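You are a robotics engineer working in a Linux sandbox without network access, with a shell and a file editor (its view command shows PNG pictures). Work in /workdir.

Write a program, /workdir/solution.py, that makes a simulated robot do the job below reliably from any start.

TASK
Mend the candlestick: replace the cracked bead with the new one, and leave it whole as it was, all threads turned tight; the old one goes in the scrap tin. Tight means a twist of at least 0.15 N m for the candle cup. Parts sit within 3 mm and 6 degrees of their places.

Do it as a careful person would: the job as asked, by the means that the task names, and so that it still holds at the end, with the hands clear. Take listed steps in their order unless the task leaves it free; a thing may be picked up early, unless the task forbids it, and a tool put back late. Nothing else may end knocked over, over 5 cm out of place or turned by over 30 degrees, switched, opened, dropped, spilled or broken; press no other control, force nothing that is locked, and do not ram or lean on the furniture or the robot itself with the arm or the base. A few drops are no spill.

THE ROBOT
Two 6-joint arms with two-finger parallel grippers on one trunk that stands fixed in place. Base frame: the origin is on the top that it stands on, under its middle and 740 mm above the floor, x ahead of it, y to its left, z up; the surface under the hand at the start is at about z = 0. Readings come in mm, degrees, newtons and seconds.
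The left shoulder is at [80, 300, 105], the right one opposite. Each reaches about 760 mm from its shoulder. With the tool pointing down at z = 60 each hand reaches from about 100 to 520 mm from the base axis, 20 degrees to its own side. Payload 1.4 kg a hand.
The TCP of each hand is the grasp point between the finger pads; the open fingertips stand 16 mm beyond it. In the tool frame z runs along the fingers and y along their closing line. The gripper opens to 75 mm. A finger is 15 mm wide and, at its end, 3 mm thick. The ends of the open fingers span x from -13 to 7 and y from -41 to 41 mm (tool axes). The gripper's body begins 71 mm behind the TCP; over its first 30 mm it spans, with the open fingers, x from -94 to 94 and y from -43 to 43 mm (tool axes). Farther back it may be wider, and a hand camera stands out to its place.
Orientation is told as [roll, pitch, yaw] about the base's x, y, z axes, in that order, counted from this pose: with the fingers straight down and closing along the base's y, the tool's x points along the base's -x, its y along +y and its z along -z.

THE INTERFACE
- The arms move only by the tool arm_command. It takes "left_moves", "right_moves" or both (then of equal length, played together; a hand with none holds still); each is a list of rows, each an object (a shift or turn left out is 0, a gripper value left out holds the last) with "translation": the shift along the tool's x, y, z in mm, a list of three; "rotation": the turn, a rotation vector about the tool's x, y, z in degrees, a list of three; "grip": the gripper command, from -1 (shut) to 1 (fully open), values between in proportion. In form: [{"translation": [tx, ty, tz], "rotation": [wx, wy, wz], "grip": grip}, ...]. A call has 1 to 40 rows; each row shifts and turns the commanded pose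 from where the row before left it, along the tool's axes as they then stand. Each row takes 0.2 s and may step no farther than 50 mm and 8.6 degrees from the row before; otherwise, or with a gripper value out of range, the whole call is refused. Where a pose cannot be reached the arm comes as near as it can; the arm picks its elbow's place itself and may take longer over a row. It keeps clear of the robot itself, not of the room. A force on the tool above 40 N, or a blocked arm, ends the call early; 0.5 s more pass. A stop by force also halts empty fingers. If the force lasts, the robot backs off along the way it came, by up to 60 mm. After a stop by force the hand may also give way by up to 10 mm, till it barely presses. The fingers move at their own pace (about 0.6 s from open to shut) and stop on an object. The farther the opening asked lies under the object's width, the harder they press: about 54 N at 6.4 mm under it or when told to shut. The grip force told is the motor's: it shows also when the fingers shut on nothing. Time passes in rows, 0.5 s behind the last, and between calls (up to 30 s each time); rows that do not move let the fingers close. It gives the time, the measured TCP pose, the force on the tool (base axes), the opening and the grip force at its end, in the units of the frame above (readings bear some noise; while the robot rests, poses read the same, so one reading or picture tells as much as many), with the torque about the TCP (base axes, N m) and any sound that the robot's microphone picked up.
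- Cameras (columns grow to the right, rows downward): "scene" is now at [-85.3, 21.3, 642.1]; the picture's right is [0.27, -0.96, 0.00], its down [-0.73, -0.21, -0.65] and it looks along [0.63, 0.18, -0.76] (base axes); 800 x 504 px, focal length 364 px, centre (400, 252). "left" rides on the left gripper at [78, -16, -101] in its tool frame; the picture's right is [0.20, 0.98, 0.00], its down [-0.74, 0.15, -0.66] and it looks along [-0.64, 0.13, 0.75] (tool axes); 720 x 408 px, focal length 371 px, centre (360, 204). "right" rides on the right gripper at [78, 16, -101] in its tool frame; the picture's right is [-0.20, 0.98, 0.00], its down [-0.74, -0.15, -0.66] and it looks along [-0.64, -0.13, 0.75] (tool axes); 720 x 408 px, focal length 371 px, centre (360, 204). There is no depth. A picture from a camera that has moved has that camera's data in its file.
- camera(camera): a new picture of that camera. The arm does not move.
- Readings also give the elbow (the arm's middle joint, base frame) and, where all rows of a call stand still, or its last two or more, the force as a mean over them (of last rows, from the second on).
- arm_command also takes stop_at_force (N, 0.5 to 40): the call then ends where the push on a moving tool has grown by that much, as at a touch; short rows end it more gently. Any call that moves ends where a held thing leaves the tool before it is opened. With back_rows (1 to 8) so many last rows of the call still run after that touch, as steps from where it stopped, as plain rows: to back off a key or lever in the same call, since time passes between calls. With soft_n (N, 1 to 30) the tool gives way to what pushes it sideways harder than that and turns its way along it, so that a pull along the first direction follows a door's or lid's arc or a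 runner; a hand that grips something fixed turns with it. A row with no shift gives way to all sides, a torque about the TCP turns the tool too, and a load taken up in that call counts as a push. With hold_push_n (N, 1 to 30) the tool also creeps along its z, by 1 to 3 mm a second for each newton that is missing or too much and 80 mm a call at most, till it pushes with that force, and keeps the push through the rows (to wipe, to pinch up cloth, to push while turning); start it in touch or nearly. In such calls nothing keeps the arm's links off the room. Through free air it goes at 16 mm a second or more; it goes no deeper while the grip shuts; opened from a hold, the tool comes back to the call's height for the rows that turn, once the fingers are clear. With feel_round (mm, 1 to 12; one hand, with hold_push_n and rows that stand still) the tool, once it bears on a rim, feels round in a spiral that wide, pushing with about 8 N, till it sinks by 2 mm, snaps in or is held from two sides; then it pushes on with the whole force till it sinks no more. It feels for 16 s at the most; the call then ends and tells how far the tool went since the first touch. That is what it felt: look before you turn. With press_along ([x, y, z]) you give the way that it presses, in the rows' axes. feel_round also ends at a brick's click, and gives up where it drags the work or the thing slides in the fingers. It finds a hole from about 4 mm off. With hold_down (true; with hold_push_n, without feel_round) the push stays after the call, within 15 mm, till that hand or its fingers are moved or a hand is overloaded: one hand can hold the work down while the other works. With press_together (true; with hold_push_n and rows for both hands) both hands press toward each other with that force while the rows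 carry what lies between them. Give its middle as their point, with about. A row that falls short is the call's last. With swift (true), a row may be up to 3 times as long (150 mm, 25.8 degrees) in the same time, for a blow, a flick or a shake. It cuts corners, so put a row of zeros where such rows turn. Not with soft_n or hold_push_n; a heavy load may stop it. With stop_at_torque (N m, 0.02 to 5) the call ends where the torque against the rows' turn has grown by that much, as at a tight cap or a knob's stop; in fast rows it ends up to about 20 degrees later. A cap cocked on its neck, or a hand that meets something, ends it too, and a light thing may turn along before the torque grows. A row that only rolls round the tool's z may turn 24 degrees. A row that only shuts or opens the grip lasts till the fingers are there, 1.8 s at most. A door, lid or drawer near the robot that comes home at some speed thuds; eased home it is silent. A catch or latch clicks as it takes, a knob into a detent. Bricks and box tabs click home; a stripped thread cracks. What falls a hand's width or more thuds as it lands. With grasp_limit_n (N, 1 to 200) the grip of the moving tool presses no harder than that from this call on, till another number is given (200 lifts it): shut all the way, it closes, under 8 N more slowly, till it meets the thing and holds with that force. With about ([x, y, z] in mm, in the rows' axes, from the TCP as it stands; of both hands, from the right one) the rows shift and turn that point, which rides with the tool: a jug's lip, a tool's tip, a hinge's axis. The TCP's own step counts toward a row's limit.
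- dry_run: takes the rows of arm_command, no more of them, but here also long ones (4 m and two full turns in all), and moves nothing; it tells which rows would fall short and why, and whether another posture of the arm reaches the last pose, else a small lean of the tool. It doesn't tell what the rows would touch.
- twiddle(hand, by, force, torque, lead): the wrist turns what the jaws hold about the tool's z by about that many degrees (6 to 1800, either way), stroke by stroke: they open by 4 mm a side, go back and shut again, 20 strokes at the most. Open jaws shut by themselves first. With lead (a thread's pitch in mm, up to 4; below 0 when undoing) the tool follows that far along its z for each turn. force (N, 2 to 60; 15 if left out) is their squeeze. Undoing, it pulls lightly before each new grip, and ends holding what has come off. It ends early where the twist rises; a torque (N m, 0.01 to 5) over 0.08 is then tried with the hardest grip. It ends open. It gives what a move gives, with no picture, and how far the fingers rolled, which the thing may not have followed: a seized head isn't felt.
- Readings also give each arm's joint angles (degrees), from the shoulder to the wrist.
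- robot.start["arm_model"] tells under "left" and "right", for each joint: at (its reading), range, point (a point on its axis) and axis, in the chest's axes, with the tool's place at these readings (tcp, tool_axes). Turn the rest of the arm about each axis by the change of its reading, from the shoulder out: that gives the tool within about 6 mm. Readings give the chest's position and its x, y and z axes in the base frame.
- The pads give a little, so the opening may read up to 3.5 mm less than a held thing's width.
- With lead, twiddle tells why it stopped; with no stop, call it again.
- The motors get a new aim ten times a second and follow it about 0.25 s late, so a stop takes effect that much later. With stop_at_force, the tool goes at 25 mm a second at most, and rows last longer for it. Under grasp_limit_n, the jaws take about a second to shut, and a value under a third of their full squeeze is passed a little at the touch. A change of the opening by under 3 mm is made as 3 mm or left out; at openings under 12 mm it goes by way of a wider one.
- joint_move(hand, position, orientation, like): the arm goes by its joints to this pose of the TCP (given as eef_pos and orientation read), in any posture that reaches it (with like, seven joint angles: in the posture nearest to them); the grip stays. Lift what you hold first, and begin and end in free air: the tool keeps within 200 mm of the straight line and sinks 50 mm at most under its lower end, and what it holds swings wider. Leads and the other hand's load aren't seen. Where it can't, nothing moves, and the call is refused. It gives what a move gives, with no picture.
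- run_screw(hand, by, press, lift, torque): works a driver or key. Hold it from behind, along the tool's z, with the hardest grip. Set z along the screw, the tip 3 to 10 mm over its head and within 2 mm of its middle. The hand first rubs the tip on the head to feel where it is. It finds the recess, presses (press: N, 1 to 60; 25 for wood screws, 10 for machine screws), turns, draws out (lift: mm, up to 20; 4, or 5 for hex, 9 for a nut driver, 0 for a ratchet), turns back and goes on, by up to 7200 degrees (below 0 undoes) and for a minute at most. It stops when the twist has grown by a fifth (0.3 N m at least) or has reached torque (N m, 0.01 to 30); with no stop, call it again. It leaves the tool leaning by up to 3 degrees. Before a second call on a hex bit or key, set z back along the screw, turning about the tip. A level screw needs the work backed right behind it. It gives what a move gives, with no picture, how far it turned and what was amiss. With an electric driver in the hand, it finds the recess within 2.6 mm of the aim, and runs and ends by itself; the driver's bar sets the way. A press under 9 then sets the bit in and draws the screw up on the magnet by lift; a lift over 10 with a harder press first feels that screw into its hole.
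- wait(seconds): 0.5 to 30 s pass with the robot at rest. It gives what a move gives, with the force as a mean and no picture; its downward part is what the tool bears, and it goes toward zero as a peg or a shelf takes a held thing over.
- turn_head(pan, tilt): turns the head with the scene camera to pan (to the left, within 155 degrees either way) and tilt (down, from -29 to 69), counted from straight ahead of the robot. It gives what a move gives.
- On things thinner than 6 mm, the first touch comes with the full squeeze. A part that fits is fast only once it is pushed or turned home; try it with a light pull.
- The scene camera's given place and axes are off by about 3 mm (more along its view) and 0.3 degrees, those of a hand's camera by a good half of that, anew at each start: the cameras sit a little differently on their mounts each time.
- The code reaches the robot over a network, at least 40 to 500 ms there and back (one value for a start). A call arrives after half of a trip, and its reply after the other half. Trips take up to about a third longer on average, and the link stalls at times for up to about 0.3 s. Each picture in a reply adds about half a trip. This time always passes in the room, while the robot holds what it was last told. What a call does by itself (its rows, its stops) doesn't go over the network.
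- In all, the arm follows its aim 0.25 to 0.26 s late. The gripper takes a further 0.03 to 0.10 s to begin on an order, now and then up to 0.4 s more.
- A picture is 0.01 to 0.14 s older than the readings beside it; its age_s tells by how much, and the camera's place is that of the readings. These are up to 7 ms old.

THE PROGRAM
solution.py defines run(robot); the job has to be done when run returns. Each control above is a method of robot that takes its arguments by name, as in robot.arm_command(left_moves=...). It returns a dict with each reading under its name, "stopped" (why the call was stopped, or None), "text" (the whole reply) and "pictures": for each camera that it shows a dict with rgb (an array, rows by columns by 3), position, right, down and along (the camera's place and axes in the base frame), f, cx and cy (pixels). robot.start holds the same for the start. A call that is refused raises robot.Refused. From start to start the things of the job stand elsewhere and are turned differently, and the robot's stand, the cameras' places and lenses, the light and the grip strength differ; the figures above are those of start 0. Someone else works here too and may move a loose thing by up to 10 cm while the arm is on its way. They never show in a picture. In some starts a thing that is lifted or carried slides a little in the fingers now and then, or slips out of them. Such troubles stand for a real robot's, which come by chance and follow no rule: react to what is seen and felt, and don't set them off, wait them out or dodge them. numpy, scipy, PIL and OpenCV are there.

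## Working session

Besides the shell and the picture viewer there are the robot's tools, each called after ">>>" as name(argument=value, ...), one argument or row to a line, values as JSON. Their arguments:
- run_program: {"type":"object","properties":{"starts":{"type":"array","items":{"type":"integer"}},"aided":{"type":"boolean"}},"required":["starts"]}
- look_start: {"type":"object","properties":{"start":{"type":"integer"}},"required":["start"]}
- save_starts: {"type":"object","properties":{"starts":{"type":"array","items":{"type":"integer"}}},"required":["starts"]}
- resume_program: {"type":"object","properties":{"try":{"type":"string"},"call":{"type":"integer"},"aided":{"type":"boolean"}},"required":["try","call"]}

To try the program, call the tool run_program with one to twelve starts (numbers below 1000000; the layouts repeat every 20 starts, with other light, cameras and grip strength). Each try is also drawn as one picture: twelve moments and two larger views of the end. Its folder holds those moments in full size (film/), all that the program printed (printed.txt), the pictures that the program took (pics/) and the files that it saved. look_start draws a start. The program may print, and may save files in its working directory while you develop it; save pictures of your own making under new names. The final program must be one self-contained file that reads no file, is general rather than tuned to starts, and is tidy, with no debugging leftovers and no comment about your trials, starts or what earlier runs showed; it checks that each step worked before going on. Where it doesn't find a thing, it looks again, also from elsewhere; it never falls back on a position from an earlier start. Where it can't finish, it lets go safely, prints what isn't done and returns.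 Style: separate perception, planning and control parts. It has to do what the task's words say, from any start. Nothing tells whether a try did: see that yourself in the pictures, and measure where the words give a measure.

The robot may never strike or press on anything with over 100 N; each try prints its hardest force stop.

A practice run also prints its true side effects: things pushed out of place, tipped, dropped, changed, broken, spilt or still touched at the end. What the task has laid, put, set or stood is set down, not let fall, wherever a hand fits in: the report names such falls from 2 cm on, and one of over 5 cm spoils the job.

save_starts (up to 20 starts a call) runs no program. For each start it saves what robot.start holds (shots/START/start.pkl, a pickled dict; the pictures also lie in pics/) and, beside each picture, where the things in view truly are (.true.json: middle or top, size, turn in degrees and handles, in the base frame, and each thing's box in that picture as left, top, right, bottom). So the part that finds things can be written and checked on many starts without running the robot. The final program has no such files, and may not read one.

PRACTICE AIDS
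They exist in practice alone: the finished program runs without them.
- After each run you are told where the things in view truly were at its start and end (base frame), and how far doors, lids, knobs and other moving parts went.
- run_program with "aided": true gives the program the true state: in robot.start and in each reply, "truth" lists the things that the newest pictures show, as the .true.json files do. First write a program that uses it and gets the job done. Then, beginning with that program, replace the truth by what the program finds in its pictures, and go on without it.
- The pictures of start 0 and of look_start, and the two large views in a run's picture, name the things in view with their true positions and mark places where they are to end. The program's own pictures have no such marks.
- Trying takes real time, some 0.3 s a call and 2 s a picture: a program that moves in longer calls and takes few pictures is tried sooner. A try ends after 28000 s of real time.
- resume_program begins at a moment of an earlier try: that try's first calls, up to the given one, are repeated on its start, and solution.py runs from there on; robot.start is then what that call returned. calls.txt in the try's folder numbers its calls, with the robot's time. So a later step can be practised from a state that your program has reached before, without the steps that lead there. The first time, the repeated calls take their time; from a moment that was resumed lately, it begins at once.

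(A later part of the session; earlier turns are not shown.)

```bash
cd /workdir/dev; sed -n 42,128p src/50_planning.py; cat src/60_arm.py
```

```text
    @property
    def poses(self):
        """Those of all the parts that are known, on the rod or loose."""
        return {part: make_pose(self.seat(n)) for n, part in enumerate(self.threaded)} | self.loose

    def seat(self, count):
        """The place of the part that has so many others under it on the rod."""
        return self.stick + (stack_height(MENDED[:count]) + self.cup_rise * (MENDED[count] is CUP)) * UP

    def floor_at(self, place):
        """The height of what a thing at this place lies on."""
        return max(box.floor * (box.outside(place) < 0) for box in self.boxes)

    def cup_grip(self, heading):
        """The pose in which the jaws hold the cup by its lip."""
        return make_pose(self.stick + (stack_height(MENDED) - 3.5 + self.cup_rise) * UP, leaning(heading, 45))

    def posts(self, without=()):
        """The obstacles as upright cylinders: rows of x, y, radius and top."""
        posts = list(ROBOT_POSTS)
        if self.stick is not None:
            tiers = [(47, 7), (36, 14), (25, 20)]
            if "stack" not in without:
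                tiers += [(14, stack_height([])), (ROD_RADIUS, ROD_TOP)]
                tiers += [(part.radius, stack_height(self.threaded[:n + 1])) for n, part in enumerate(self.threaded)]
            posts += [(*self.stick[:2], *tier) for tier in tiers]
        for part, pose in self.loose.items():
            if part not in without:
                upright, (x, y, z) = abs(pose[2, 2]) > 0.9, part.middle(pose)
                posts.append((x, y, part.radius, z + part.height / 2) if upright
                             else (x, y, np.hypot(part.radius, part.height / 2), z + part.radius))
        return np.array(posts, float)

    def gaps(self, points, without=()):
        """How far each point is from the nearest obstacle."""
        posts = self.posts(without)
        aside = np.linalg.norm(points[:, None, :2] - posts[:, :2], axis=2) - posts[:, 2]
        gaps = np.hypot(np.maximum(aside, 0), np.maximum(points[:, None, 2] - posts[:, 3], 0)).min(axis=1)
        return np.min([gaps, *(box.gaps(points) for box in self.boxes if box not in without)], axis=0)


def arm_spheres(arm, pose, opening):
    """The hand with what it holds, the forearm and the upper arm, each as rows of x, y, z and radius."""
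    pieces = [HAND_SPHERES, CAMERA_SPHERES * (1, arm.model.sign, 1, 1)]
    pieces += [(FINGER_SPHERES + (0, opening / 2, 0, 0)) * (1, side, 1, 1) for side in (-1, 1)]
    if arm.held:
        radius, height = arm.held.radius - 6, arm.held.height
        rims = [ahead(angle) * radius + z * UP for angle in range(0, 360, 45) for z in (6, height / 2, height - 6)]
        pieces.append(np.c_[apply(arm.hold, rims), np.full(len(rims), 6)])
    hand = np.vstack(pieces)
    hand[:, :3] = apply(pose, hand[:, :3])
    _, axes, (_, shoulder, elbow, hinge, wrist, _) = arm.model.chain(arm.model.motors_for(pose))
    over = unit(np.cross(hinge - elbow, axes[2]))
    motor = np.linspace(wrist, hinge, 4)[:2] + 64 * arm.model.sign * axes[4]
    forearm = np.vstack([np.linspace(elbow, hinge, 6) + np.outer([0, 18, 14, 10, 8, 0], over), motor])
    return (hand, np.c_[forearm, [58, 44, 44, 44, 50, 44, 44, 40]],
            np.c_[np.linspace(shoulder, elbow, 12), np.full(12, 37)])


def sphere_gaps(spheres, others):
    """How far each of the spheres is from the nearest of the others."""
    return (cdist(spheres[:, :3], others[:, :3]) - others[:, 3]).min(axis=1) - spheres[:, 3]


def planned_hold(part, lean, tilt=0.0, turn=0.0):
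    """The pose of a part in the tool's frame, when it is taken with this lean.

    It lies at this tilt, its top toward the hand's heading, or with a turn of 90 degrees toward one of the jaws.
    """
    pose, axes = part.posed(part.depth(tilt) * UP, tilt, turn), leaning(0, lean)
    point = part.middle(pose) if turn else apply(pose, part.grip_height * UP)
    return inverse(make_pose(at_height(point, max(point[2], 9)) - GRASP_DEPTH * axes[:, 2], axes)) @ pose


def as_gripped(part, pose, heading):
    """The tilt and the turn, as for planned_hold, into which jaws with this heading swivel a loose part."""
    across = pose[:3, 2] @ ahead(heading + 90)
    if abs(across) > 0.9:
        return tilt_of(pose), 90 * np.sign(across)
    return heading_of((pose[2, 2], pose[:3, 2] @ ahead(heading))), 0


def by_ends(hold):
    return abs(hold[1, 2]) > 0.7


def upright_lean(hold):
# ======================================================================================
# Control, part 1: one arm, moved along true poses in spite of its friction and softness.
# ======================================================================================


class Trouble(Exception):
    """A step did not go as planned."""


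class Arm:
    """Turns true tool poses into rows, and keeps what the robot last reported of this arm."""

    FRICTION = np.array([0.22, 0.33, 0.45, 0.42, 0.3, 0.3])    # degrees that a moving motor trails
    BACKLASH = np.array([0.12, 0, 0, 0, 0, 0])                 # degrees that a link trails its motor
    SOFTNESS = 1 / np.radians([80, 80, 80, 10, 10, 10])        # degrees for each N m
    FULL_OPENING = 75.0

    def __init__(self, robot, side):
        self.robot, self.side, self.model = robot, side, Kinematics(side, robot.start)
        self.other, self.reply = None, robot.start
        self.friction = self.FRICTION + self.BACKLASH
        self.held, self.hold = None, None         # the part in the jaws, and its pose in the tool's frame
        self.way_out = None                       # while the hand is among things: a pose straight out of them
        self.failures = []                        # the motors' angles of goals that the arm did not get to
        self._start_afresh()

    @property
    def motors(self):
        return self.model.solve(read_tool_pose(self.reply, self.side)) - self._backlash()

    @property
    def pose(self):
        return self.model.true_pose(self.motors)

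    @property
    def goal_pose(self):
        return self.model.true_pose(self.goal)

    @property
    def opening(self):
        return self.reply[self.side + "_grip_width"]

    @property
    def twist(self):
        return self.reply[self.side + "_wrist_torque"][2]

    def snapshot(self):
        """The motors' angles and a picture taken at them."""
        picture = self.robot.camera(camera=self.side)["pictures"][self.side]
        return self.model.motors_at(picture) - self._backlash(), picture

    def look(self):
        motors, picture = self.snapshot()
        return View(picture, self.model.true_pose(motors) @ self.model.mount)

    def follow(self, poses, press=0.0, opening=None, **options):
        """One row for each pose; press (N, one value or one a pose) bears down on what is touched."""
        if min(self.model.slack(pose) for pose in poses) < 0:
            raise Trouble(f"a place is out of the {self.side} arm's reach")
        commands = []
        for pose, force in zip(poses, np.broadcast_to(press, len(poses))):
            motors = self.model.motors_for(pose)
            self.lead = np.clip(self.lead + 3 * (motors - self.goal), -self.friction, self.friction)
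            self.goal = motors
            commands.append(motors + self.lead + force * self._give(motors))
        self._send(commands, opening, **options)

    def move(self, poses, opening=None):
        """A move through free air, whose miss teaches friction and the drift of the aim."""
        self.follow(poses, opening=opening)
        trail = np.clip(self.goal - self.motors, -0.3, 0.3) * np.trunc(self.lead / self.friction)
        self.friction = np.clip(self.friction + 0.05 * trail, 0.6 * self.FRICTION, 2.5 * self.FRICTION)
        wanted, reached = self.model.chain(self.goal)[0], self.model.chain(self.motors)[0]
        turn = from_rotvec(0.3 * to_rotvec(reached[:3, :3] @ wanted[:3, :3].T))
        self.aim = make_pose(self.aim[:3, 3] + 0.3 * (reached - wanted)[:3, 3], turn @ self.aim[:3, :3])

    def line(self, pose, step=10.0):
        self.move(blend(self.goal_pose, pose, step, 4.0))

    def push(self, pose, step, press=0.0):
        """A straight move in touch with something."""
        self.follow(blend(self.goal_pose, pose, step, 4.0), press)

    def turn_against(self, poses, press, torque):
        """Follows the poses until the twist against the turn has grown by this much; tells if it has."""
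        try:
            self.follow(poses, press, stop_at_torque=torque)
        except Trouble as trouble:
            if "torque" not in str(trouble):
                raise
            return True
        return False

    def settle(self, tolerance, tries=4):
        """Creeps on to the goal, each joint led by as much as it was just seen to trail."""
        for _ in range(tries):
            if np.linalg.norm((self.pose - self.goal_pose)[:3, 3]) < tolerance:
                return
            miss, trail = self.goal - self.motors, self.model.solve(self.aim) - self.motors
            onward = np.sign(miss) * np.maximum(trail * np.sign(miss), 0.7 * self.friction)
            lead = np.where(np.abs(miss) < 0.08, trail, onward)
            self.lead = np.clip(lead, -self.friction, self.friction)
            self._send([self.goal + lead])

    def bear_down(self, force):
        """Presses down where the hand is, but is not aimed so far past that it would count as blocked."""
        step = inverse(self.model.chain(self.goal)[0]) @ self.model.chain(self.goal + self._give(self.goal))[0]
        force = min(force, 125 / np.linalg.norm(step[:3, 3]), 23.5 / np.linalg.norm(to_rotvec(step[:3, :3])))
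        self.follow([self.goal_pose] * 6, press=np.linspace(0, force, 6))

    def set_jaws(self, opening, squeeze=None):
        limit = {} if squeeze is None else {"grasp_limit_n": squeeze}
        self._call([{"grip": self._grip_value(opening)}], **limit)

    def grips(self, span):
        """Whether the closed jaws stand as wide as a thing of this span."""
        return -8.5 < self.opening - span < 3

    def still_holds(self):
        return self.grips(jaw_span(self.held, self.hold))

    def has_failed_at(self, pose):
        return any(np.abs(self.model.motors_for(pose) - goal).max() < 10 for goal in self.failures)

    def _start_afresh(self):
        self.lead = np.zeros(6)
        self.aim, self.goal = read_tool_pose(self.reply, self.side), self.motors

    def _backlash(self):
        return self.BACKLASH * self.lead / self.friction

    def _grip_value(self, opening):
        return float(np.clip(2 * opening / self.FULL_OPENING - 1, -1, 1))

    def _give(self, motors):
        """By how much the joints must be aimed past a pose to press down with 1 N there."""
        pose, axes, points = self.model.chain(motors)
        return -np.cross(axes, pose[:3, 3] - points)[:, 2] / 1000 * (self.SOFTNESS + self.model.SAG)

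    def _send(self, commands, opening=None, **options):
        """Rows are rounded as the robot rounds them, so that the aim kept here stays true."""
        rows = []
        for command in commands:
            for pose in blend(self.aim, self.model.chain(command)[0], 45.0, 8.0):
                step = inverse(self.aim) @ pose
                shift, turn = step[:3, 3].round(1), to_rotvec(step[:3, :3]).round(2)
                self.aim = self.aim @ make_pose(shift, from_rotvec(turn))
                rows.append({"translation": shift.tolist(), "rotation": turn.tolist()})
        if opening is not None:
            rows[0]["grip"] = self._grip_value(opening)
        for first in range(0, len(rows), 40):
            self._call(rows[first:first + 40], **options)

    def _call(self, rows, **options):
        self.reply = self.robot.arm_command(**{self.side + "_moves": rows}, **options)
        stop = self.reply["stopped"]
        miss = min(np.linalg.norm(self.reply[self.side + "_eef_pos"] - pose[:3, 3])
                   for pose in (self.aim, self.model.chain(self.goal)[0]))
        fell_short = "out of reach" in self.reply["text"] and miss > 12
        if "left the tool" in (stop or ""):
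            self.held = None
        if stop:                                  # a stop makes both arms aim at where they are
            self.other.reply = self.reply
            self.other._start_afresh()
        if fell_short or "blocked" in (stop or ""):
            self.failures.append(self.goal)
        if stop or fell_short:
            self._start_afresh()
            raise Trouble(stop or f"the {self.side} arm fell short")
```

```bash
cd /workdir/dev; cat src/80_job.py
```

```text
# ======================================================================================
# Control, part 3: the job.
# ======================================================================================


class Mender:
    """Takes the candlestick down to its cracked bead and builds it up again with the new one."""

    SQUEEZE = 30.0                                # N
    CLEAR_OF_ROD = ROD_TOP + 22
    SNUG, TIGHT = 0.12, 0.3                       # N m; the latter with the joints' friction, of about 0.07
    MOST_STEPS, MOST_TROUBLES = 120, 16

    def __init__(self, robot):
        self.robot, self.scout = robot, Scout(robot)
        self.left, self.right = self.arms = self.scout.arms
        self.layout, self.plan, self.go = self.scout.layout, self.scout.plan, self.scout.go
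        self.calibrated = self.surveyed = self.scrapped = self.tight = self.done = False
        self.mishap = None                        # where the working hand was at the last trouble
        self.grip_spoilt = False                  # the held part may have been twisted in the jaws

    def mend(self):
        troubles, troubled = 0, False
        for _ in range(self.MOST_STEPS):
            try:
                if troubled:
                    self.recover()
                self.next_step()
                troubled = False
            except (Trouble, self.robot.Refused) as trouble:
                print(f"Trouble: {trouble}.")
                troubles, troubled = troubles + 1, True
            if self.done or troubles == self.MOST_TROUBLES:
                break
        if self.done:
            print("The candlestick is mended, and the cracked bead is in the scrap tin.")
        else:
            self.give_up()

    def next_step(self):
        threaded, loose = self.layout.threaded, self.layout.loose
        wanted = None if OLD_BEAD in threaded or CUP in threaded else MENDED[len(threaded)]
        holder = next((arm for arm in self.arms if arm.held), None)
        missing = [part for part in [*MENDED, *[OLD_BEAD] * (not self.scrapped)] if part not in [*threaded, *loose]]
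        if not self.calibrated:
            self.scout.calibrate()
            self.calibrated = True
        elif not self.surveyed:
            self.scout.survey()
            self.surveyed = True
        elif holder and holder.held is OLD_BEAD:
            self.put_in_tin(holder)
        elif holder and holder.held is wanted and self._held_fit_for_rod(holder):
            self.thread_on(holder)
        elif holder:
            self.park(holder)
        elif missing:
            self.find(missing[0])
        elif threaded == AS_FOUND:
            self.unscrew_cup()
        elif OLD_BEAD in threaded:
            self.take_from_rod()
        elif not self.scrapped:
            self.take_from_table(OLD_BEAD)
        elif wanted:
            self.take_from_table(wanted)
        elif not self.tight:
            self.tighten_cup()
        else:
            self.inspect()

    def recover(self):
        """Brings both hands out into the open, and looks again at the candlestick."""
        self.mishap = min((arm.pose[:3, 3] for arm in self.arms), key=lambda place: place[2])
        for arm in sorted(self.arms, key=lambda arm: arm.way_out is not None):
            self._withdraw(arm)
        if self.surveyed:
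            self.scout.check_stack()

    def find(self, part):
        if part is OLD_BEAD and self.scout.finds_in_tin():
            self.scrapped = True
        elif self.scout.finds_on_rod(part):
            self.layout.threaded.append(part)
        else:
            self.scout.find_on_table(part, self.mishap)
            self._pick_up(part)

    def inspect(self):
        self.scout.check_stack()
        for arm in self.arms:
            self.scout.rest(arm)
        self.scrapped = self.scout.finds_in_tin()
        for arm in self.arms:
            self.scout.rest(arm)
        self.tight = self.layout.threaded == MENDED
        self.done = self.tight and self.scrapped
        if not self.done:
            raise Trouble("the last look shows that the job is not complete")

    def give_up(self):
        """Sets down what is held, takes the hands away and tells what is left to do."""
        for arm, step in itertools.product(self.arms, (self._withdraw, self.park, self._withdraw)):
            with contextlib.suppress(Trouble, self.robot.Refused):
                if arm.held or step == self._withdraw:
                    step(arm)
        undone = [f"the {part.name} is not on the rod" for part in MENDED if part not in self.layout.threaded]
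        undone += ["the cracked bead is not in the scrap tin"] * (not self.scrapped)
        undone += ["the candle cup has not been turned tight"] * (not self.tight)
        print("Not done:", "; ".join(undone or ["the last look at the work"]) + ".")

    def _withdraw(self, arm):
        way_out, arm.way_out = arm.way_out, None
        if arm.held and not arm.still_holds():
            arm.held = None
        if way_out is not None:
            if not arm.held and arm.opening > 10:
                arm.set_jaws(arm.opening + 25)
            arm.push(way_out, 8)
        self.scout.rest(arm)

    # ---- taking and letting go

    def take_from_rod(self):
        layout = self.layout
        part, count = layout.threaded[-1], len(layout.threaded) - 1
        for less, arm in itertools.product((0, 3, 6), self._arms_for(part)):
            self.scout.rest(arm.other)
            hold = planned_hold(part, part.lean - less)
            heading = self._heading_at_rod(arm, part, hold, layout.seat(count))
            if heading is not None:
                break
        else:
            raise Trouble(f"the hands have no room at the {part.name}")
        if arm is self.right:
            self.scout.locate_stick(arm)
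            self.scout.rest(self.left)
        self.go(arm, off_rod(carrying(hold, layout.seat(count), heading)), jaw_opening(part, hold))
        self.scout.confirm_top(arm)
        self._grasp(arm, part, make_pose(layout.seat(count), rot(2, heading)), hold)
        self._lift_off_rod(arm, heading, 4)

    def take_from_table(self, part):
        self.scout.locate_part(part)
        self._pick_up(part)

    def _pick_up(self, part):
        loose, grips = self.layout.loose, {}
        if part is OLD_BEAD:
            loose[part] = part.posed(part.middle(loose[part]))
        for arm in self._arms_for(part):
            self.scout.rest(arm.other)
            grips[arm] = self.plan[arm].table_grip(part)
            if grips[arm][0] > -40:
                break
        arm = max(grips, key=lambda arm: grips[arm][0])
        _, heading, hold = grips[arm]
        if hold is None:
            raise Trouble(f"the hands have no room at the {part.name}")
        tilt, turn = as_gripped(part, loose[part], heading)

        def taken():
            return part.posed(part.middle(loose[part]), tilt, heading + turn)

        self.scout.rest(arm.other)
        self.go(arm, off_table(taken() @ inverse(hold)), jaw_opening(part, hold))
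        self.scout.confirm_part(arm, part)
        self._grasp(arm, part, taken(), hold)
        self.grip_spoilt = tilt_of(loose.pop(part)) > 15
        arm.way_out = shifted(arm.goal_pose, 45 * UP)
        self.scout.leads = []
        self._leave(arm, 6)
        self._check_grip(arm)

    def park(self, arm):
        part = arm.held
        pose = self.plan[arm].parking_pose(part, arm.hold)
        if pose is None:
            raise Trouble(f"there is no place to put the {part.name}")
        tool = pose @ inverse(arm.hold)
        self.go(arm, shifted(tool, 45 * UP))
        self._set_down(arm, tool, jaw_opening(part, arm.hold))
        upright = tilt_of(pose) < 15
        self.layout.loose[part] = make_pose(at_height(pose[:3, 3], 0)) if upright else pose
        self._leave(arm)
        if upright:
            self.scout.confirm_part(arm, part)

    def put_in_tin(self, arm):
        tin, hold = self.layout.tin, planned_hold(arm.held, 25)
        place = tin.place + (tin.floor + 1) * UP

        def poses_for(heading):
            return way_between(carrying(hold, place, heading), backed_off(carrying(hold, place, heading), 40, 55))

        heading = self.plan[arm].best_heading(place, poses_for, jaw_opening(arm.held, hold), ["table", tin])
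        if heading is None:
            self.park(arm)
            return
        self.go(arm, poses_for(heading)[-1])
        if not shows_tin(self.scout.edges(arm.look()), place):
            self.scout.locate_tin()
            raise Trouble("the scrap tin is not where it was")
        self._set_down(arm, carrying(hold, place, heading), arm.opening + 12)
        self._leave(arm)
        self.scout.rest(arm)
        self.scrapped = self.scout.finds_in_tin()
        if not self.scrapped:
            raise Trouble("the cracked bead is not seen in the scrap tin")

    def thread_on(self, arm):
        part, layout, watcher = arm.held, self.layout, arm.other
        lowest = stack_height(layout.threaded) + part.slide
        heading = self._heading_at_rod(arm, part, arm.hold, layout.stick + lowest * UP, watched=True)
        if heading is None:
            raise Trouble("the hands have no room at the candlestick")

        def over_foot(height):
            return carrying(arm.hold, layout.stick + height * UP, heading)

        self.go(arm, over_foot(self.CLEAR_OF_ROD))
        watch = self.plan[watcher].watch_pose(over_foot(ROD_TOP - 12))
        if watch is None:
            raise Trouble(f"the {watcher.side} hand has no room to watch the rod")
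        self.go(watcher, watch, watcher.FULL_OPENING)
        self._check_grip(arm)
        arm.way_out = arm.goal_pose
        for _ in range(4):
            arm.line(over_foot(ROD_TOP + 10), 4)
            layout.stick, pose = self.scout.locate_at_tip(arm, reach=13)
            arm.hold = inverse(arm.pose) @ pose
            if apart(pose[:3, 3], layout.stick) < 4.5:
                break
        arm.line(over_foot(ROD_TOP + 3), 2)
        arm.settle(0.8)
        self.grip_spoilt = True
        self._feel_for_hole(arm, over_foot(ROD_TOP))
        arm.push(over_foot(max(ROD_TOP - 12, lowest - 2)), 2)
        stick, pose = self.scout.locate_at_tip(arm, reach=5)
        if apart(pose[:3, 3], stick) > 8 or pose[2, 3] - stick[2] > ROD_TOP - 2:
            raise Trouble(f"the {part.name} did not find the rod")
        self.scout.rest(watcher)
        arm.push(over_foot(lowest - 2), 4)
        self._check_grip(arm)
        if arm.pose[2, 3] > over_foot(stack_height(layout.threaded) + 16)[2, 3]:
            raise Trouble(f"the {part.name} did not go down the rod")
        layout.threaded.append(part)
        layout.cup_turns = THREAD_TURNS
        self._let_go(arm, off_rod, jaw_opening(part, arm.hold))
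        self._leave(arm)
        self.scout.confirm_top(arm)

    def _feel_for_hole(self, arm, on_tip):
        """Rubs the held part lightly to and fro over the rod's tip until it sinks on to the rod."""
        arm.follow([shifted(on_tip, -z * UP) for z in (-1, 0, 1, 1, 1, 1)], press=[0, 0, 0, 1, 2.5, 4])
        angle, lag = heading_of(arm.pose[:3, 3] - on_tip[:3, 3]), 1.0
        sunk, sinking = (-2.5, 2.8) if arm.held is CUP else (-7, 4.5)
        for count, turn in enumerate([180, 160, 140, 170, 120] * 3):
            height = arm.pose[2, 3] - on_tip[2, 3]
            if apart(arm.pose[:3, 3], on_tip[:3, 3]) > 9:
                break
            if height < sunk:
                return
            sunk = max(sunk, height - sinking)
            angle, radius = angle + turn, 2.8 + count / 10
            arm.push(shifted(on_tip, (radius + lag) * ahead(angle) + min(height, 0) * UP), 2.5, press=4)
            lag = np.clip(lag + 0.6 * (radius - (arm.pose - on_tip)[:3, 3] @ ahead(angle)), 0, 4.5)
        raise Trouble(f"the {arm.held.name} did not find the rod")

    def _held_fit_for_rod(self, arm):
        """Whether the fingers lean from the part's axis about as they must at the rod."""
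        return abs(upright_lean(arm.hold) - arm.held.lean) < 8 and not self.grip_spoilt

    def _arms_for(self, part):
        """The hands in the order in which they are tried; the right one is at the tin's side."""
        return self.arms[::-1] if part is OLD_BEAD else self.arms

    def _heading_at_rod(self, arm, part, hold, seat, watched=False):
        def poses_for(heading):
            seated = carrying(hold, seat, heading)
            return [*way_between(seated, off_rod(seated)), carrying(hold, at_height(seat, self.CLEAR_OF_ROD), heading)]

        def blindness(heading):
            watch = self.plan[arm.other].watch_pose(carrying(hold, at_height(seat, ROD_TOP - 12), heading))
            return 50 if watch is None else 80 * max(-ahead(heading_of(watch[:3, 2])) @ ahead(heading) - 0.6, 0)

        return self.plan[arm].best_heading(seat, poses_for, jaw_opening(part, hold), ["stack"],
                                           drawback=blindness if watched else None)

    def _grasp(self, arm, part, part_pose, hold):
        pose, arm.way_out = part_pose @ inverse(hold), arm.goal_pose
        away = arm.goal_pose[:3, 3] - pose[:3, 3]
        away -= pose[:3, 1] * (away @ pose[:3, 1])
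        arm.line(shifted(pose, 0.6 * away))
        arm.line(shifted(pose, 0.2 * away))
        arm.line(pose, 3)
        arm.settle(1.2)
        self._close_on(arm, part, part_pose)

    def _close_on(self, arm, part, part_pose):
        hold = inverse(arm.pose) @ part_pose
        self._squeeze(arm, part, jaw_span(part, hold), self.SQUEEZE)
        hold[1, 3] -= part.middle(hold)[1]
        arm.held, arm.hold, self.grip_spoilt = part, hold, False

    def _squeeze(self, arm, part, span, force):
        """The jaws are not told to shut all the way, lest they seize the rod if the part slips out."""
        arm.set_jaws(span - 11, force)
        if not arm.grips(span):
            raise Trouble(f"the jaws missed the {part.name}")

    def _check_grip(self, arm):
        if not arm.still_holds():
            raise Trouble(f"the {arm.held.name} slipped out of the jaws")

    def _lift_off_rod(self, arm, heading, step):
        self.layout.threaded.pop()
        arm.way_out = carrying(arm.hold, self.layout.stick + self.CLEAR_OF_ROD * UP, heading)
        self._leave(arm, step)
        self._check_grip(arm)

    def _set_down(self, arm, pose, opening):
        arm.way_out = arm.goal_pose
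        arm.line(shifted(pose, 10 * UP), 7)
        self._check_grip(arm)
        for height in range(3, -8, -2):
            arm.push(shifted(pose, height * UP), 1.5)
            if arm.pose[2, 3] > arm.goal_pose[2, 3] + 2.5:
                break
        self._let_go(arm, off_table, opening)

    def _let_go(self, arm, stand_off, opening):
        arm.set_jaws(opening)
        arm.held, arm.way_out = None, stand_off(arm.goal_pose)

    def _leave(self, arm, step=8):
        arm.push(arm.way_out, step)
        arm.way_out = None

    # ---- the cup's thread

    def unscrew_cup(self):
        arm, layout = self.left, self.layout
        self._hold_foot(14)
        first, last = self._reach_for_cup()
        for _ in range(round(3 * THREAD_TURNS * 360 / (last - first))):
            self._regrip_cup(first, self.SQUEEZE)
            layout.cup_turns += (last - first) / 360
            arm.follow(blend(arm.goal_pose, layout.cup_grip(last), 10, 7))
            if layout.cup_turns > THREAD_TURNS + 0.16 and self._cup_comes_off(last):
                self._lift_off_rod(arm, last, 2)
                self._release_foot()
                return
        raise Trouble("the candle cup does not come off")

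    def _cup_comes_off(self, heading):
        """Tries the cup with a light pull, and is left holding it if it follows."""
        arm, pose = self.left, self.left.goal_pose
        self._close_on(arm, CUP, make_pose(self.layout.seat(len(MENDED) - 1), rot(2, heading)))
        arm.held = None
        arm.push(shifted(pose, 12 * UP), 2)
        if arm.pose[2, 3] > pose[2, 3] + 6:
            arm.held = CUP
        else:
            arm.push(pose, 3)
        return arm.held is CUP

    def tighten_cup(self):
        arm, layout = self.left, self.layout
        self.scout.rest(self.right)
        self.scout.locate_stick(arm)
        self._hold_foot(20)
        first, last = self._reach_for_cup()
        for _ in range(round(1.5 * THREAD_TURNS * 360 / (last - first))):
            self._regrip_cup(last, 200)
            stopped = arm.turn_against(blend(arm.goal_pose, layout.cup_grip(first), 10, 6), 4, self.SNUG)
            layout.cup_turns -= (last - heading_of(arm.pose[:3, 2])) / 360
            if stopped:
                self.right.bear_down(20)
            if (stopped or arm.twist > self.TIGHT - 0.05) and self._turn_home(first, last):
                self.tight = True
                self._release_cup()
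                self._release_foot()
                return
        raise Trouble("the candle cup does not get tight")

    def _turn_home(self, first, last, step=4):
        """Turns the cup on in small steps until the mean twist of the last ones tells that it is tight."""
        self._regrip_cup(last, 200)
        twists = []
        for turned in np.arange(step, last - first, step):
            self.left.follow([self.layout.cup_grip(last - turned)], press=4)
            self.layout.cup_turns -= step / 360
            twists.append(self.left.twist)
            if turned >= 20 and np.mean(twists[-4:]) > self.TIGHT - 0.0015 * max(turned - 40, 0):
                return True
        return False

    def _reach_for_cup(self):
        """Brings the open jaws round the cup, and gives the first and last heading of a stroke."""
        arm, stroke = self.left, self.plan[self.left].stroke()
        if stroke is None:
            raise Trouble("the hand has no room to turn the candle cup")
        middle = np.mean(stroke)
        self.go(arm, off_rod(self.layout.cup_grip(middle)), 55)
        self.scout.confirm_top(arm)
        arm.way_out = arm.goal_pose
        arm.line(self.layout.cup_grip(middle), 6)
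        return stroke

    def _regrip_cup(self, heading, force):
        self.left.set_jaws(50)
        self.left.move(blend(self.left.goal_pose, self.layout.cup_grip(heading), 10, 7.5))
        self._squeeze(self.left, CUP, 2 * CUP.radius, force)

    def _release_cup(self):
        arm = self.left
        arm.set_jaws(50)
        arm.move(blend(arm.goal_pose, self.layout.cup_grip(heading_of(arm.way_out[:3, 2])), 10, 7.5))
        self._leave(arm)

    def _hold_foot(self, force):
        arm = self.right
        self.scout.rest(self.left)
        stick = self.layout.stick
        heading = self.plan[arm].best_heading(
            stick, lambda h: [foot_press(stick, h, 24, 40), foot_press(stick, h, 75, 80)], 0, ["stack"],
            offsets=range(-20, 61, 10), usual=30)
        if heading is None:
            raise Trouble("the right hand has no room at the foot")
        self.go(arm, foot_press(stick, heading, 75, 80), 0)
        stick, _ = self.scout.confirm_stick(arm, depth=12)
        arm.way_out = arm.goal_pose
        arm.line(foot_press(stick, heading, 32, 42))
        arm.line(foot_press(stick, heading, 24, 28), 4)
        arm.settle(1.2)
        arm.push(foot_press(stick, heading), 3)
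        arm.bear_down(force)

    def _release_foot(self):
        arm = self.right
        arm.follow([arm.goal_pose] * 4, press=[10, 6, 3, 0])
        arm.push(backed_off(arm.goal_pose, 5, 15), 5)
        self._leave(arm)
        self.scout.rest(arm)


def run(robot):
    Mender(robot).mend()
```

```bash
cd /workdir/dev; cat src/70_scout.py; cat sim.py t55.py
```

```text
# ======================================================================================
# Control, part 2: moving the cameras about, to keep the layout up to date.
# ======================================================================================


class Scout:
    """Calibrates the arms, takes them from place to place and looks for things."""

    SURE_FIT, GOOD_FIT, FAIR_FIT, FAINT_FIT = 0.29, 0.23, 0.18, 0.15
    TABLE_DIPS = (32, 44, 22, 56, 70)             # of the line of sight to a loose part, the best first

    def __init__(self, robot):
        self.robot = robot
        self.left, self.right = self.arms = [Arm(robot, side) for side in ("left", "right")]
        self.left.other, self.right.other = self.right, self.left
        self.calibration, self.first_views = None, []
        self.leads = []                           # where a lost part was taken to be, since one was last picked up
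        self.layout = Layout(LEAFLET_ABOUT, Tabletop(), list(AS_FOUND), {})
        self.plan = {arm: Planner(arm, self.layout) for arm in self.arms}

    def calibrate(self):
        """Both hands photograph the leaflet from many poses, high above everything on the table."""
        for arm in self.arms:
            arm.line(make_pose(arm.pose[:3, 3] + (-50, 25 * arm.model.sign, 60), leaning(0, 22)), 25)
            arm.move(self.plan[arm].swing(arm.goal_pose, self.plan[arm].high_pose(35)), arm.FULL_OPENING)
        self.robot.turn_head(pan=5, tilt=50)
        for attempt in range(3):
            self.calibration = Calibration({arm.side: arm.model for arm in self.arms}, self._scene_picture())
            for arm in self.arms:
                planner = self.plan[arm]
                for pose in planner.calibration_poses(np.random.default_rng(attempt)):
                    arm.move(planner.swing(arm.goal_pose, pose))
                    self.calibration.add(arm.side, *arm.snapshot())
                arm.move(planner.swing(arm.goal_pose, planner.high_pose(35)))
            self.calibration.locate_cameras()
            if self.calibration.locate_leaflet():
                self.calibration.refine()
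                if min(self.calibration.refine().values()) >= 6:
                    self.layout.leaflet = self.calibration.leaflet
                    return
        raise Trouble("the arms could not be calibrated on the leaflet")

    def survey(self):
        """Finds the candlestick, the tin and the new bead, and takes the table's height from the foot."""
        self._search_stick()
        self.locate_tin()
        self._search_new_bead()
        self.locate_stick(depth=16)
        self.calibration.lower_world(self.layout.stick[2])
        self.layout.stick[2] = 0
        self.first_views = [edges.without(silhouettes(edges.view, self.layout.poses)) for edges in self._scene_edges()]
        self.rest(self.right)
        self.locate_tin()

    def go(self, arm, pose, opening=None):
        legs = self.plan[arm].route(pose, max(arm.opening, opening or 0))
        if legs is None:
            raise Trouble(f"the {arm.side} hand has no clear way")
        for leg in legs:
            arm.move(leg, opening)

    def rest(self, arm):
        pose = self.plan[arm].high_pose(35)
        if np.abs(pose - arm.goal_pose).max() > 2:
            self.go(arm, pose)

    def edges(self, view, target=None):
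        """The edges in a view, but for those that the arms cover: all of them, or those before a target."""
        spheres = np.vstack([piece for arm in self.arms for piece in arm_spheres(arm, arm.pose, arm.opening)])
        if target is not None:
            spheres = spheres[(spheres[:, :2] - target[:2]) @ unit(target[:2] - view.origin[:2]) < 10]
        return Edges(view, covered_by(view, spheres))

    def locate_stick(self, arm=None, depth=5):
        """Measures where the candlestick stands, if possible by this hand; gives the views."""
        profile = self.layout.profile
        for _ in range(3):
            edges = self._look_at(at_height(self.layout.stick, 85), 290, (20, 10, 32, 0), ["stack"], arm)
            pose, score = fit_outline(profile, make_pose(at_height(self.layout.stick, 0)), edges, (15, 15, depth))
            if score > self.GOOD_FIT:
                self.layout.stick = pose[:3, 3]
                return edges
            self._search_stick()
        raise Trouble("the candlestick was not found")

    def confirm_stick(self, arm, depth=0):
        """The candlestick's place by one look from where the hand is, and the edges in that view."""
        layout, edges = self.layout, self.edges(arm.look(), self.layout.stick)
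        pose, score = sight(layout.profile, make_pose(layout.stick), edges, (12, depth, 6))
        if score < self.GOOD_FIT:
            raise Trouble("the candlestick is not where it was")
        return pose[:3, 3], edges

    def confirm_top(self, arm):
        """Corrects the candlestick's place, and makes sure that its topmost part is on it."""
        layout = self.layout
        layout.stick, edges = self.confirm_stick(arm)
        if not sits_on_rod(layout.threaded[-1], layout.seat(len(layout.threaded) - 1), [edges]):
            raise Trouble(f"the {layout.threaded[-1].name} is not on the rod")

    def locate_part(self, part):
        """Measures how a loose part lies, taking it to be at the level at which the hand has known it."""
        loose = self.layout.loose
        middle = part.middle(loose[part])
        edges = self._look_at(middle, 260, self.TABLE_DIPS, [part])
        loose[part], score = find_lying(part, middle, edges, middle[2] - part.depth(tilt_of(loose[part])))
        if score < self.SURE_FIT:
            del loose[part]
            raise Trouble(f"the {part.name} is not where it was")

    def confirm_part(self, arm, part):
        """Corrects a loose part's place, across the line of sight, by a look from where the hand is."""
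        pose, view = self.layout.loose.pop(part), arm.look()
        steep = view.origin[2] - pose[2, 3] > apart(view.origin, pose[:3, 3])
        pose, score = sight(part.profile, pose, self.edges(view, pose[:3, 3]), (10, 9, 0) if steep else (10, 0, 9))
        if score < self.GOOD_FIT:
            raise Trouble(f"the {part.name} is not where it was")
        self.layout.loose[part] = pose

    def locate_at_tip(self, arm, reach):
        """The candlestick's place and the held part's pose, by both hands' cameras, level with the rod's tip."""
        layout, views = self.layout, [arm.look(), arm.other.look()]
        stick, score = find_rod(layout.profile, layout.stick, [self.edges(view, layout.stick) for view in views])
        if score < self.FAIR_FIT:
            raise Trouble("the candlestick is not where it was")
        pose, score = find_in_jaws(arm.held, arm.pose @ arm.hold, *views, reach)
        if score < self.FAINT_FIT:
            raise Trouble(f"the {arm.held.name} is not seen in the jaws")
        return at_height(stick, layout.stick[2]), shifted(pose, (layout.stick - stick)[2] * UP)

    def check_stack(self):
        """Looks again at the candlestick, and at whether the part taken to be topmost is there."""
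        layout, edges = self.layout, self.locate_stick()
        if layout.threaded and not sits_on_rod(layout.threaded[-1], layout.seat(len(layout.threaded) - 1), edges):
            layout.threaded.pop()

    def finds_on_rod(self, part):
        """Whether a part that has gone astray has slid on to the rod, as the next one there."""
        layout, count = self.layout, len(self.layout.threaded)
        if part not in AS_FOUND[count:count + 1] + MENDED[count:count + 1]:
            return False
        if part is CUP:
            layout.cup_turns = THREAD_TURNS
        edges = self.locate_stick()
        return sits_on_rod(part, layout.seat(count), edges)

    def finds_in_tin(self):
        """Whether there is a green bead in the tin."""
        self.locate_tin()
        views = itertools.islice(self._overviews(self.right), 3)
        return any(self.layout.tin.outside(place) < -5 for view in views
                   for place in find_green_beads(view, self.layout.leaflet))

    def find_on_table(self, part, lost_at):
        """Looks closely at each place within reach where a lost part may lie."""
        tried = []
        for place in self._likely_places(part, lost_at):
            if (all(apart(place, other) > 25 for other in tried)
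                    and min(apart(place, arm.model.base) for arm in self.arms) < 600):
                tried.append(at_height(place, 12))
                with contextlib.suppress(Trouble):
                    if self._finds_near(part, tried[-1]):
                        return
        self.leads = []
        raise Trouble(f"the {part.name} was not found")

    def _likely_places(self, part, lost_at):
        """Under a low hand; wherever something new shows, last if close to a known thing; all round about."""
        layout, crowded = self.layout, []
        if lost_at[2] < 100:
            yield lost_at
        for view, places in self._candidates(part):
            known = [(other.middle(pose), other.radius + 10) for other, pose in layout.loose.items()]
            known += [(layout.stick + 12 * UP, 45), (layout.tin.place + 18 * UP, 15)]
            known = [(view.on_level(view.project(point), 12), radius) for point, radius in known]
            alone = [all(apart(place, at) > radius for at, radius in known) for place in places]
            crowded += itertools.compress(places, np.logical_not(alone))
            yield from itertools.islice(itertools.compress(places, alone), 3)
        yield from crowded
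        yield from (lost_at + 80 * ring * ahead(60 * n / ring) for ring in (1, 2) for n in range(6 * ring))

    def _candidates(self, part):
        """Views, each with the places in it where a lost part may lie."""
        if part.colour != "silver":
            for view in self._overviews(self.left):
                yield view, [place for place, area in coloured_blobs(view, part.colour, 12, self.layout.leaflet)
                             if area < 4000]
        for before, after in zip(self.first_views, self._scene_edges()):
            yield after.view, changed_places(before, after, self.layout.boxes)

    def _finds_near(self, part, place):
        """Whether a close look shows a lost part about this place, and not another one that has been moved."""
        layout, loose = self.layout, self.layout.loose
        edges = self._look_at(place, 260, self.TABLE_DIPS[1:], list(loose))
        rest = [one.without(silhouettes(one.view, layout.poses, layout.boxes)) for one in edges]
        centres = [place] + [place + 30 * ahead(angle) for angle in range(0, 360, 60)]
        fits = [find_lying(part, centre, rest, layout.floor_at(centre)) for centre in centres]
        pose, score = max(fits, key=lambda fit: fit[1] * self._may_lie_at(part, part.middle(fit[0])))
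        middle = part.middle(pose)
        if score < (self.GOOD_FIT if len(edges) == 2 else self.SURE_FIT) or not self._may_lie_at(part, middle):
            return False
        fits = {other: find_lying(other, middle, edges, layout.floor_at(middle)) for other in [part, *loose]
                if other is part or (other.colour == part.colour and other.flank is not part.flank)}
        winner = max(fits, key=lambda other: fits[other][1] * (1.15 if other is part else 1))
        loose[winner] = pose if winner is part else fits[winner][0]
        self.leads.append(middle)
        return winner is part

    def _may_lie_at(self, part, middle):
        """A lead is followed only once, and a green bead in the tin is the cracked one."""
        return (all(apart(middle, lead) > 12 for lead in self.leads)
                and (part is not NEW_BEAD or self.layout.tin.outside(middle) > 0))

    def locate_tin(self):
        for view in self._overviews(self.right):
            tin = find_tin(self.edges(view), self.layout.leaflet)
            if tin:
                self.layout.tin = tin
                return
        raise Trouble("the scrap tin was not found")

    def _search_stick(self):
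        for view in self._overviews(self.left):
            pose, score = search_outline(self.layout.profile, [self.edges(view)], WORK_AREA, 45)
            if score > self.GOOD_FIT:
                self.layout.stick = pose[:3, 3]
                return
        raise Trouble("the candlestick was not found")

    def _search_new_bead(self):
        layout = self.layout
        for view in self._overviews(self.left):
            old = view.on_level(view.project(layout.stick + 50 * UP), 20)
            for place in find_green_beads(view, layout.leaflet, 850):
                if apart(place, old) > 30 and layout.tin.outside(place) > 5:
                    layout.loose[NEW_BEAD] = make_pose(at_height(place, PAD.floor))
                    layout.pad = fit_box(PAD, place, self.edges(view))
                    return
        raise Trouble("the new bead was not found")

    def _look_at(self, target, distance, dips, without, preferred=None):
        """Views of the target from two sides, by whichever free hand has room for them; else the head's view."""
        options = {arm: self.plan[arm].look_poses(target, distance, dips, without)
                   for arm in self.arms if not arm.held}
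        arm = max(options, key=lambda option: (len(options[option]), option is preferred))
        edges = []
        for pose in options[arm]:
            self.go(arm, pose, arm.FULL_OPENING)
            edges.append(self.edges(arm.look(), target))
        return edges or [self.edges(self._scene_view())]

    def _overviews(self, arm):
        """Wide views of the table: from the head, and from the hands for as long as more are wanted."""
        yield self._scene_view()
        for arm in (arm, arm.other):
            for idle in (arm.other, arm):
                self.rest(idle)
            yield self._scene_view()
            for pose in self.plan[arm].overview_poses():
                self.go(arm, pose)
                yield arm.look()
                yield self._scene_view()

    def _scene_edges(self):
        """The head's views with both arms aside, and with each in turn over the middle, baring its own side."""
        for inward in (None, *self.arms):
            for arm in self.arms:
                if arm is not inward:
                    self.rest(arm)
            if inward:
                self.go(inward, self.plan[inward].high_pose(-35))
            yield self.edges(self._scene_view())

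    def _scene_picture(self):
        return self.robot.camera(camera="scene")["pictures"]["scene"]

    def _scene_view(self):
        view = self.calibration.scene_view(self._scene_picture())
        self.layout.tabletop.add(view)
        self.layout.wall = max(self.layout.wall, self.layout.tabletop.left_edge())
        return view
"""Offline planner test: a kinematic robot, with perception replaced by the layout's truth."""
from t8 import *
import traceback
class Fake:
    class Refused(Exception): pass
    def __init__(s,seed):
        s.start=dict(pickle.load(open(f'../shots/{seed%20}/start.pkl','rb'))); s.r=dict(s.start,stopped=None,text=''); s.calls=0; s.rows=0; s.pics=0
        s.P={k:read_tool_pose(s.start,k) for k in('left','right')}; s.M=None; s.turn=0
    def arm_command(s,left_moves=None,right_moves=None,**kw):
        k='left' if left_moves else 'right'; s.calls+=1; r=dict(s.r,stopped=None); h0=heading_of(s.P[k][:3,2])
        for row in left_moves or right_moves:
            s.rows+=1; s.P[k]=s.P[k]@make_pose(row.get('translation',[0,0,0]),from_rotvec(row.get('rotation',[0,0,0])))
            if 'grip' in row: r[k+'_grip_width']=(row['grip']+1)*37.5+(10 if 'grasp_limit_n' in kw else 0)
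        r['left_wrist_torque']=[0,0,.4*(s.turn>1460)]
        if 'stop_at_torque' in kw:
            s.turn+=abs(h0-heading_of(s.P[k][:3,2]))
            if s.turn>1460: r['stopped']='torque'
        r[k+'_eef_pos']=s.P[k][:3,3]; r[k+'_orientation']=Rotation.from_matrix(s.P[k][:3,:3]@FINGERS_DOWN).as_euler('xyz',degrees=True); s.r=r; return r
def world(seed,moves=None):
    d=LAY[seed%20]; R=Fake(seed); M=Mender(R); S=M.scout; lay=M.layout; t=d['candlestick leaflet']
    lay.leaflet=make_pose(t['centre'],rot(2,t['yaw']+90)@rot(1,30)@np.array([[0,0,1],[-1,0,0],[0,-1,0.]]))
    T=lay.tabletop; T.bare[:]=(T.points[...,1]<(535 if seed%20==9 else 620))&(T.points[...,0]<640)&(T.points[...,0]>-50)
    g=lambda n,z=0: at_height(d[n]['centre'],z)+(moves or {}).get(n,0)
    lay.loose[NEW_BEAD]=make_pose(g('black bead pad',8)); lay.stick=g('candlestick foot'); lay.tin,lay.pad=[replace(b,place=g(n),heading=d[n]['yaw']) for b,n in((TIN,'scrap tin'),(PAD,'black bead pad'))]
    def look(a): R.pics+=1; return type('V',(),dict(origin=apply(a.pose,a.model.mount[:3,3])))
    lay.wall=T.left_edge(); M.calibrated=M.surveyed=True; S.finds_in_tin=lambda:True
    for a in S.arms:
        a.look=lambda a=a:look(a); a.friction=a.FRICTION=np.full(6,1e-3); a.BACKLASH=np.zeros(6); a._give=lambda m:np.full(6,1e-6)
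        a.move(S.plan[a].swing(a.goal_pose,S.plan[a].high_pose(35)))
    S.edges=lambda *v:None
    def locate_part(part,rivals=()): n=len(S._look_at(part.middle(lay.loose[part]),260,(32,44,22,56,70),[part])); R.few+=n<2
    R.few=0; S.locate_part=locate_part; S.locate_tin=lambda:None; S.locate_at_tip=lambda a,reach:(lay.stick,a.pose@a.hold); S._scene_view=lambda:None; M._feel_for_hole=lambda a,p:None
    return R,M
fit_outline=lambda prof,pose,*a,**k:(pose,.6); sight=fit_outline; sits_on_rod=shows_tin=lambda *a:True
import lib
for n in('fit_outline','sight','sits_on_rod','shows_tin'): setattr(lib,n,globals()[n])
def chart(lay,s):
    im=np.full((260,380,3),255,np.uint8); px=lambda p:(int((650-p[1])/2.5),int((600-p[0])/2.5))
    for x,y,r,t in lay.posts(): cv2.circle(im,px((x,y)),int(r/2.5),(0,0,0),1)
    cv2.line(im,*[px(apply(lay.leaflet,[x,150,0])) for x in(-210,210)],(255,0,0),2)
    for k,p in enumerate(list(lay.loose.values())[1:]): cv2.putText(im,str(k),px(p[:3,3]+[-10,10,0]),0,.4,(0,0,255))
    cv2.putText(im,str(s),(3,15),0,.5,(0,0,0)); cv2.rectangle(im,(0,0),(379,259),(0,0,0)); return im
def one(seed,moves=None):
    R,M=world(seed,moves); t0=time.time(); notes=[]; slow=[]; R.tm={}
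    for a,p in M.plan.items():
        def wrap(p=p,f=p.route,w=p.watch_pose,st=p.stroke):
            def route(g,o):
                t=time.time(); r=f(g,o); slow.append((round(time.time()-t,1),len(r or []),(round(min(p.gaps([g],o)[0],99)),sys._getframe(2).f_code.co_name))); return r
            def watch(o):
                r=w(o)
                if sys._getframe(1).f_code.co_name=='thread_on': notes.append(None if r is None else round(heading_of(r[:3,2])-heading_of(o[:3,2])))
                return r
            def stroke():
                r=st(); notes.append(r and ('stroke',round(r[1]-r[0]))); return r
            p.route,p.watch_pose,p.stroke=route,watch,stroke
            for nm in ('parking_pose','table_grip'):
                def timed(*a,f=getattr(p,nm),nm=nm):
                    t=time.time(); r=f(*a); R.tm[nm]=max(R.tm.get(nm,0),round(time.time()-t,1)); return r
                setattr(p,nm,timed)
        wrap()
    try:
        M.scout.locate_stick(); n=0
        while not M.done:
            M.next_step(); n+=1; assert n<60
            if M.scrapped and not hasattr(M,'im'): M.im=chart(M.layout,seed); R.tm['spots']=[(round(M.plan[M.left].bearing(p[:3,3])),round(apart(p[:3,3],M.left.model.base))) for p in list(M.layout.loose.values())[1:]]; cv2.imwrite(f'/tmp/lay{seed}.png',M.im)
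        res='ok'
    except Trouble as e: res=f'FAIL {e} threaded {len(M.layout.threaded)} '+' '.join(f.name for f in traceback.extract_tb(e.__traceback__)[2:4])
    print(seed,M.layout.stick[:2],res,R.calls,R.rows,R.pics,'few',R.few,notes,'slowest',max(slow or [0]),'legs',max([s[1] for s in slow]+[0]),'gap',min([s[2] for s in slow]+[(99,'')]),R.tm,round(time.time()-t0),flush=True)
if __name__=='__main__':
    for s in map(int,sys.argv[1:]): one(s)
from sim import *
import collections
def settle(part,pose):
    t=tilt_of(pose)
    if t<15: return pose
    r=part.rests
    if part in(BALUSTER,CUP): t2=180 if t>140 else 84
    elif part is DRIP_PAN: t2=0 if t<84 else 75 if t<93 else 180
    elif part.flank is COLLAR_FLANK: t2=90 if abs(t-90)<20 else 0
    else: t2=t if t<90 else 180-t
    h=heading_of(pose[:3,2])+180*(t>90 and t2<90 and part not in (BALUSTER,CUP))
    return part.posed(at_height(part.middle(pose),part.depth(t2)),t2,h)
def trial(seed,k,n):
    rng=np.random.default_rng(seed*100+k); R,M=world(seed); lay=M.layout; S=M.scout
    while not M.scrapped: M.next_step()
    base=(list(lay.threaded),dict(lay.loose)); 
    for i in range(n):
        c=int(rng.choice(7,p=[.1,.1,.25,.05,.1,.15,.25])); part=MENDED[c]; lay.threaded[:]=MENDED[:c]; lay.loose.clear(); lay.loose.update({p:v for p,v in base[1].items() if p in MENDED[c+1:]})
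        for a in M.arms: a.held=None; a.way_out=None; a.move(S.plan[a].swing(a.goal_pose,S.plan[a].high_pose(35)),75)
        home=base[1][part][:3,3]
        while True:
            p=at_height(lay.stick+(home-lay.stick)*rng.uniform()+rng.normal(0,45,3),0)
            if lay.gaps(p[None]+3*UP)[0]>max(part.radius,part.height/2)+1 and p[1]<lay.wall-25 and p[0]>0 and apply(inverse(lay.leaflet),p)[2]<-25: break
        t=rng.choice([r for r in part.rests if r not in(25,75)]); lay.loose[part]=part.posed(p+part.depth(t)*UP,t,rng.uniform(0,360)*(t%180>0))
        hist=[]; t0=time.time(); res='ok'
        try:
            for step in range(16):
                h=[a for a in M.arms if a.held]
                if h and M._held_fit_for_rod(h[0]): break
                M.next_step()
                if part in lay.loose: t1=tilt_of(lay.loose[part]); lay.loose[part]=settle(part,lay.loose[part]); hist.append(f'{t1:.0f}')
                else: h=[a for a in M.arms if a.held][0]; hist.append(h.side[0]+('E' if by_ends(h.hold) else f'{upright_lean(h.hold):.0f}'))
            else: res='LOOP'
        except Trouble as e: res='FAIL '+str(e)
        print(seed,part.name.replace(' ','_'),t,p[:2].round(),'gap',round(lay.gaps(p[None]+3*UP,[part])[0]),res,len(hist),' '.join(hist),round(time.time()-t0),flush=True)
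for s in map(int,sys.argv[1:]): trial(s,0,8)
```

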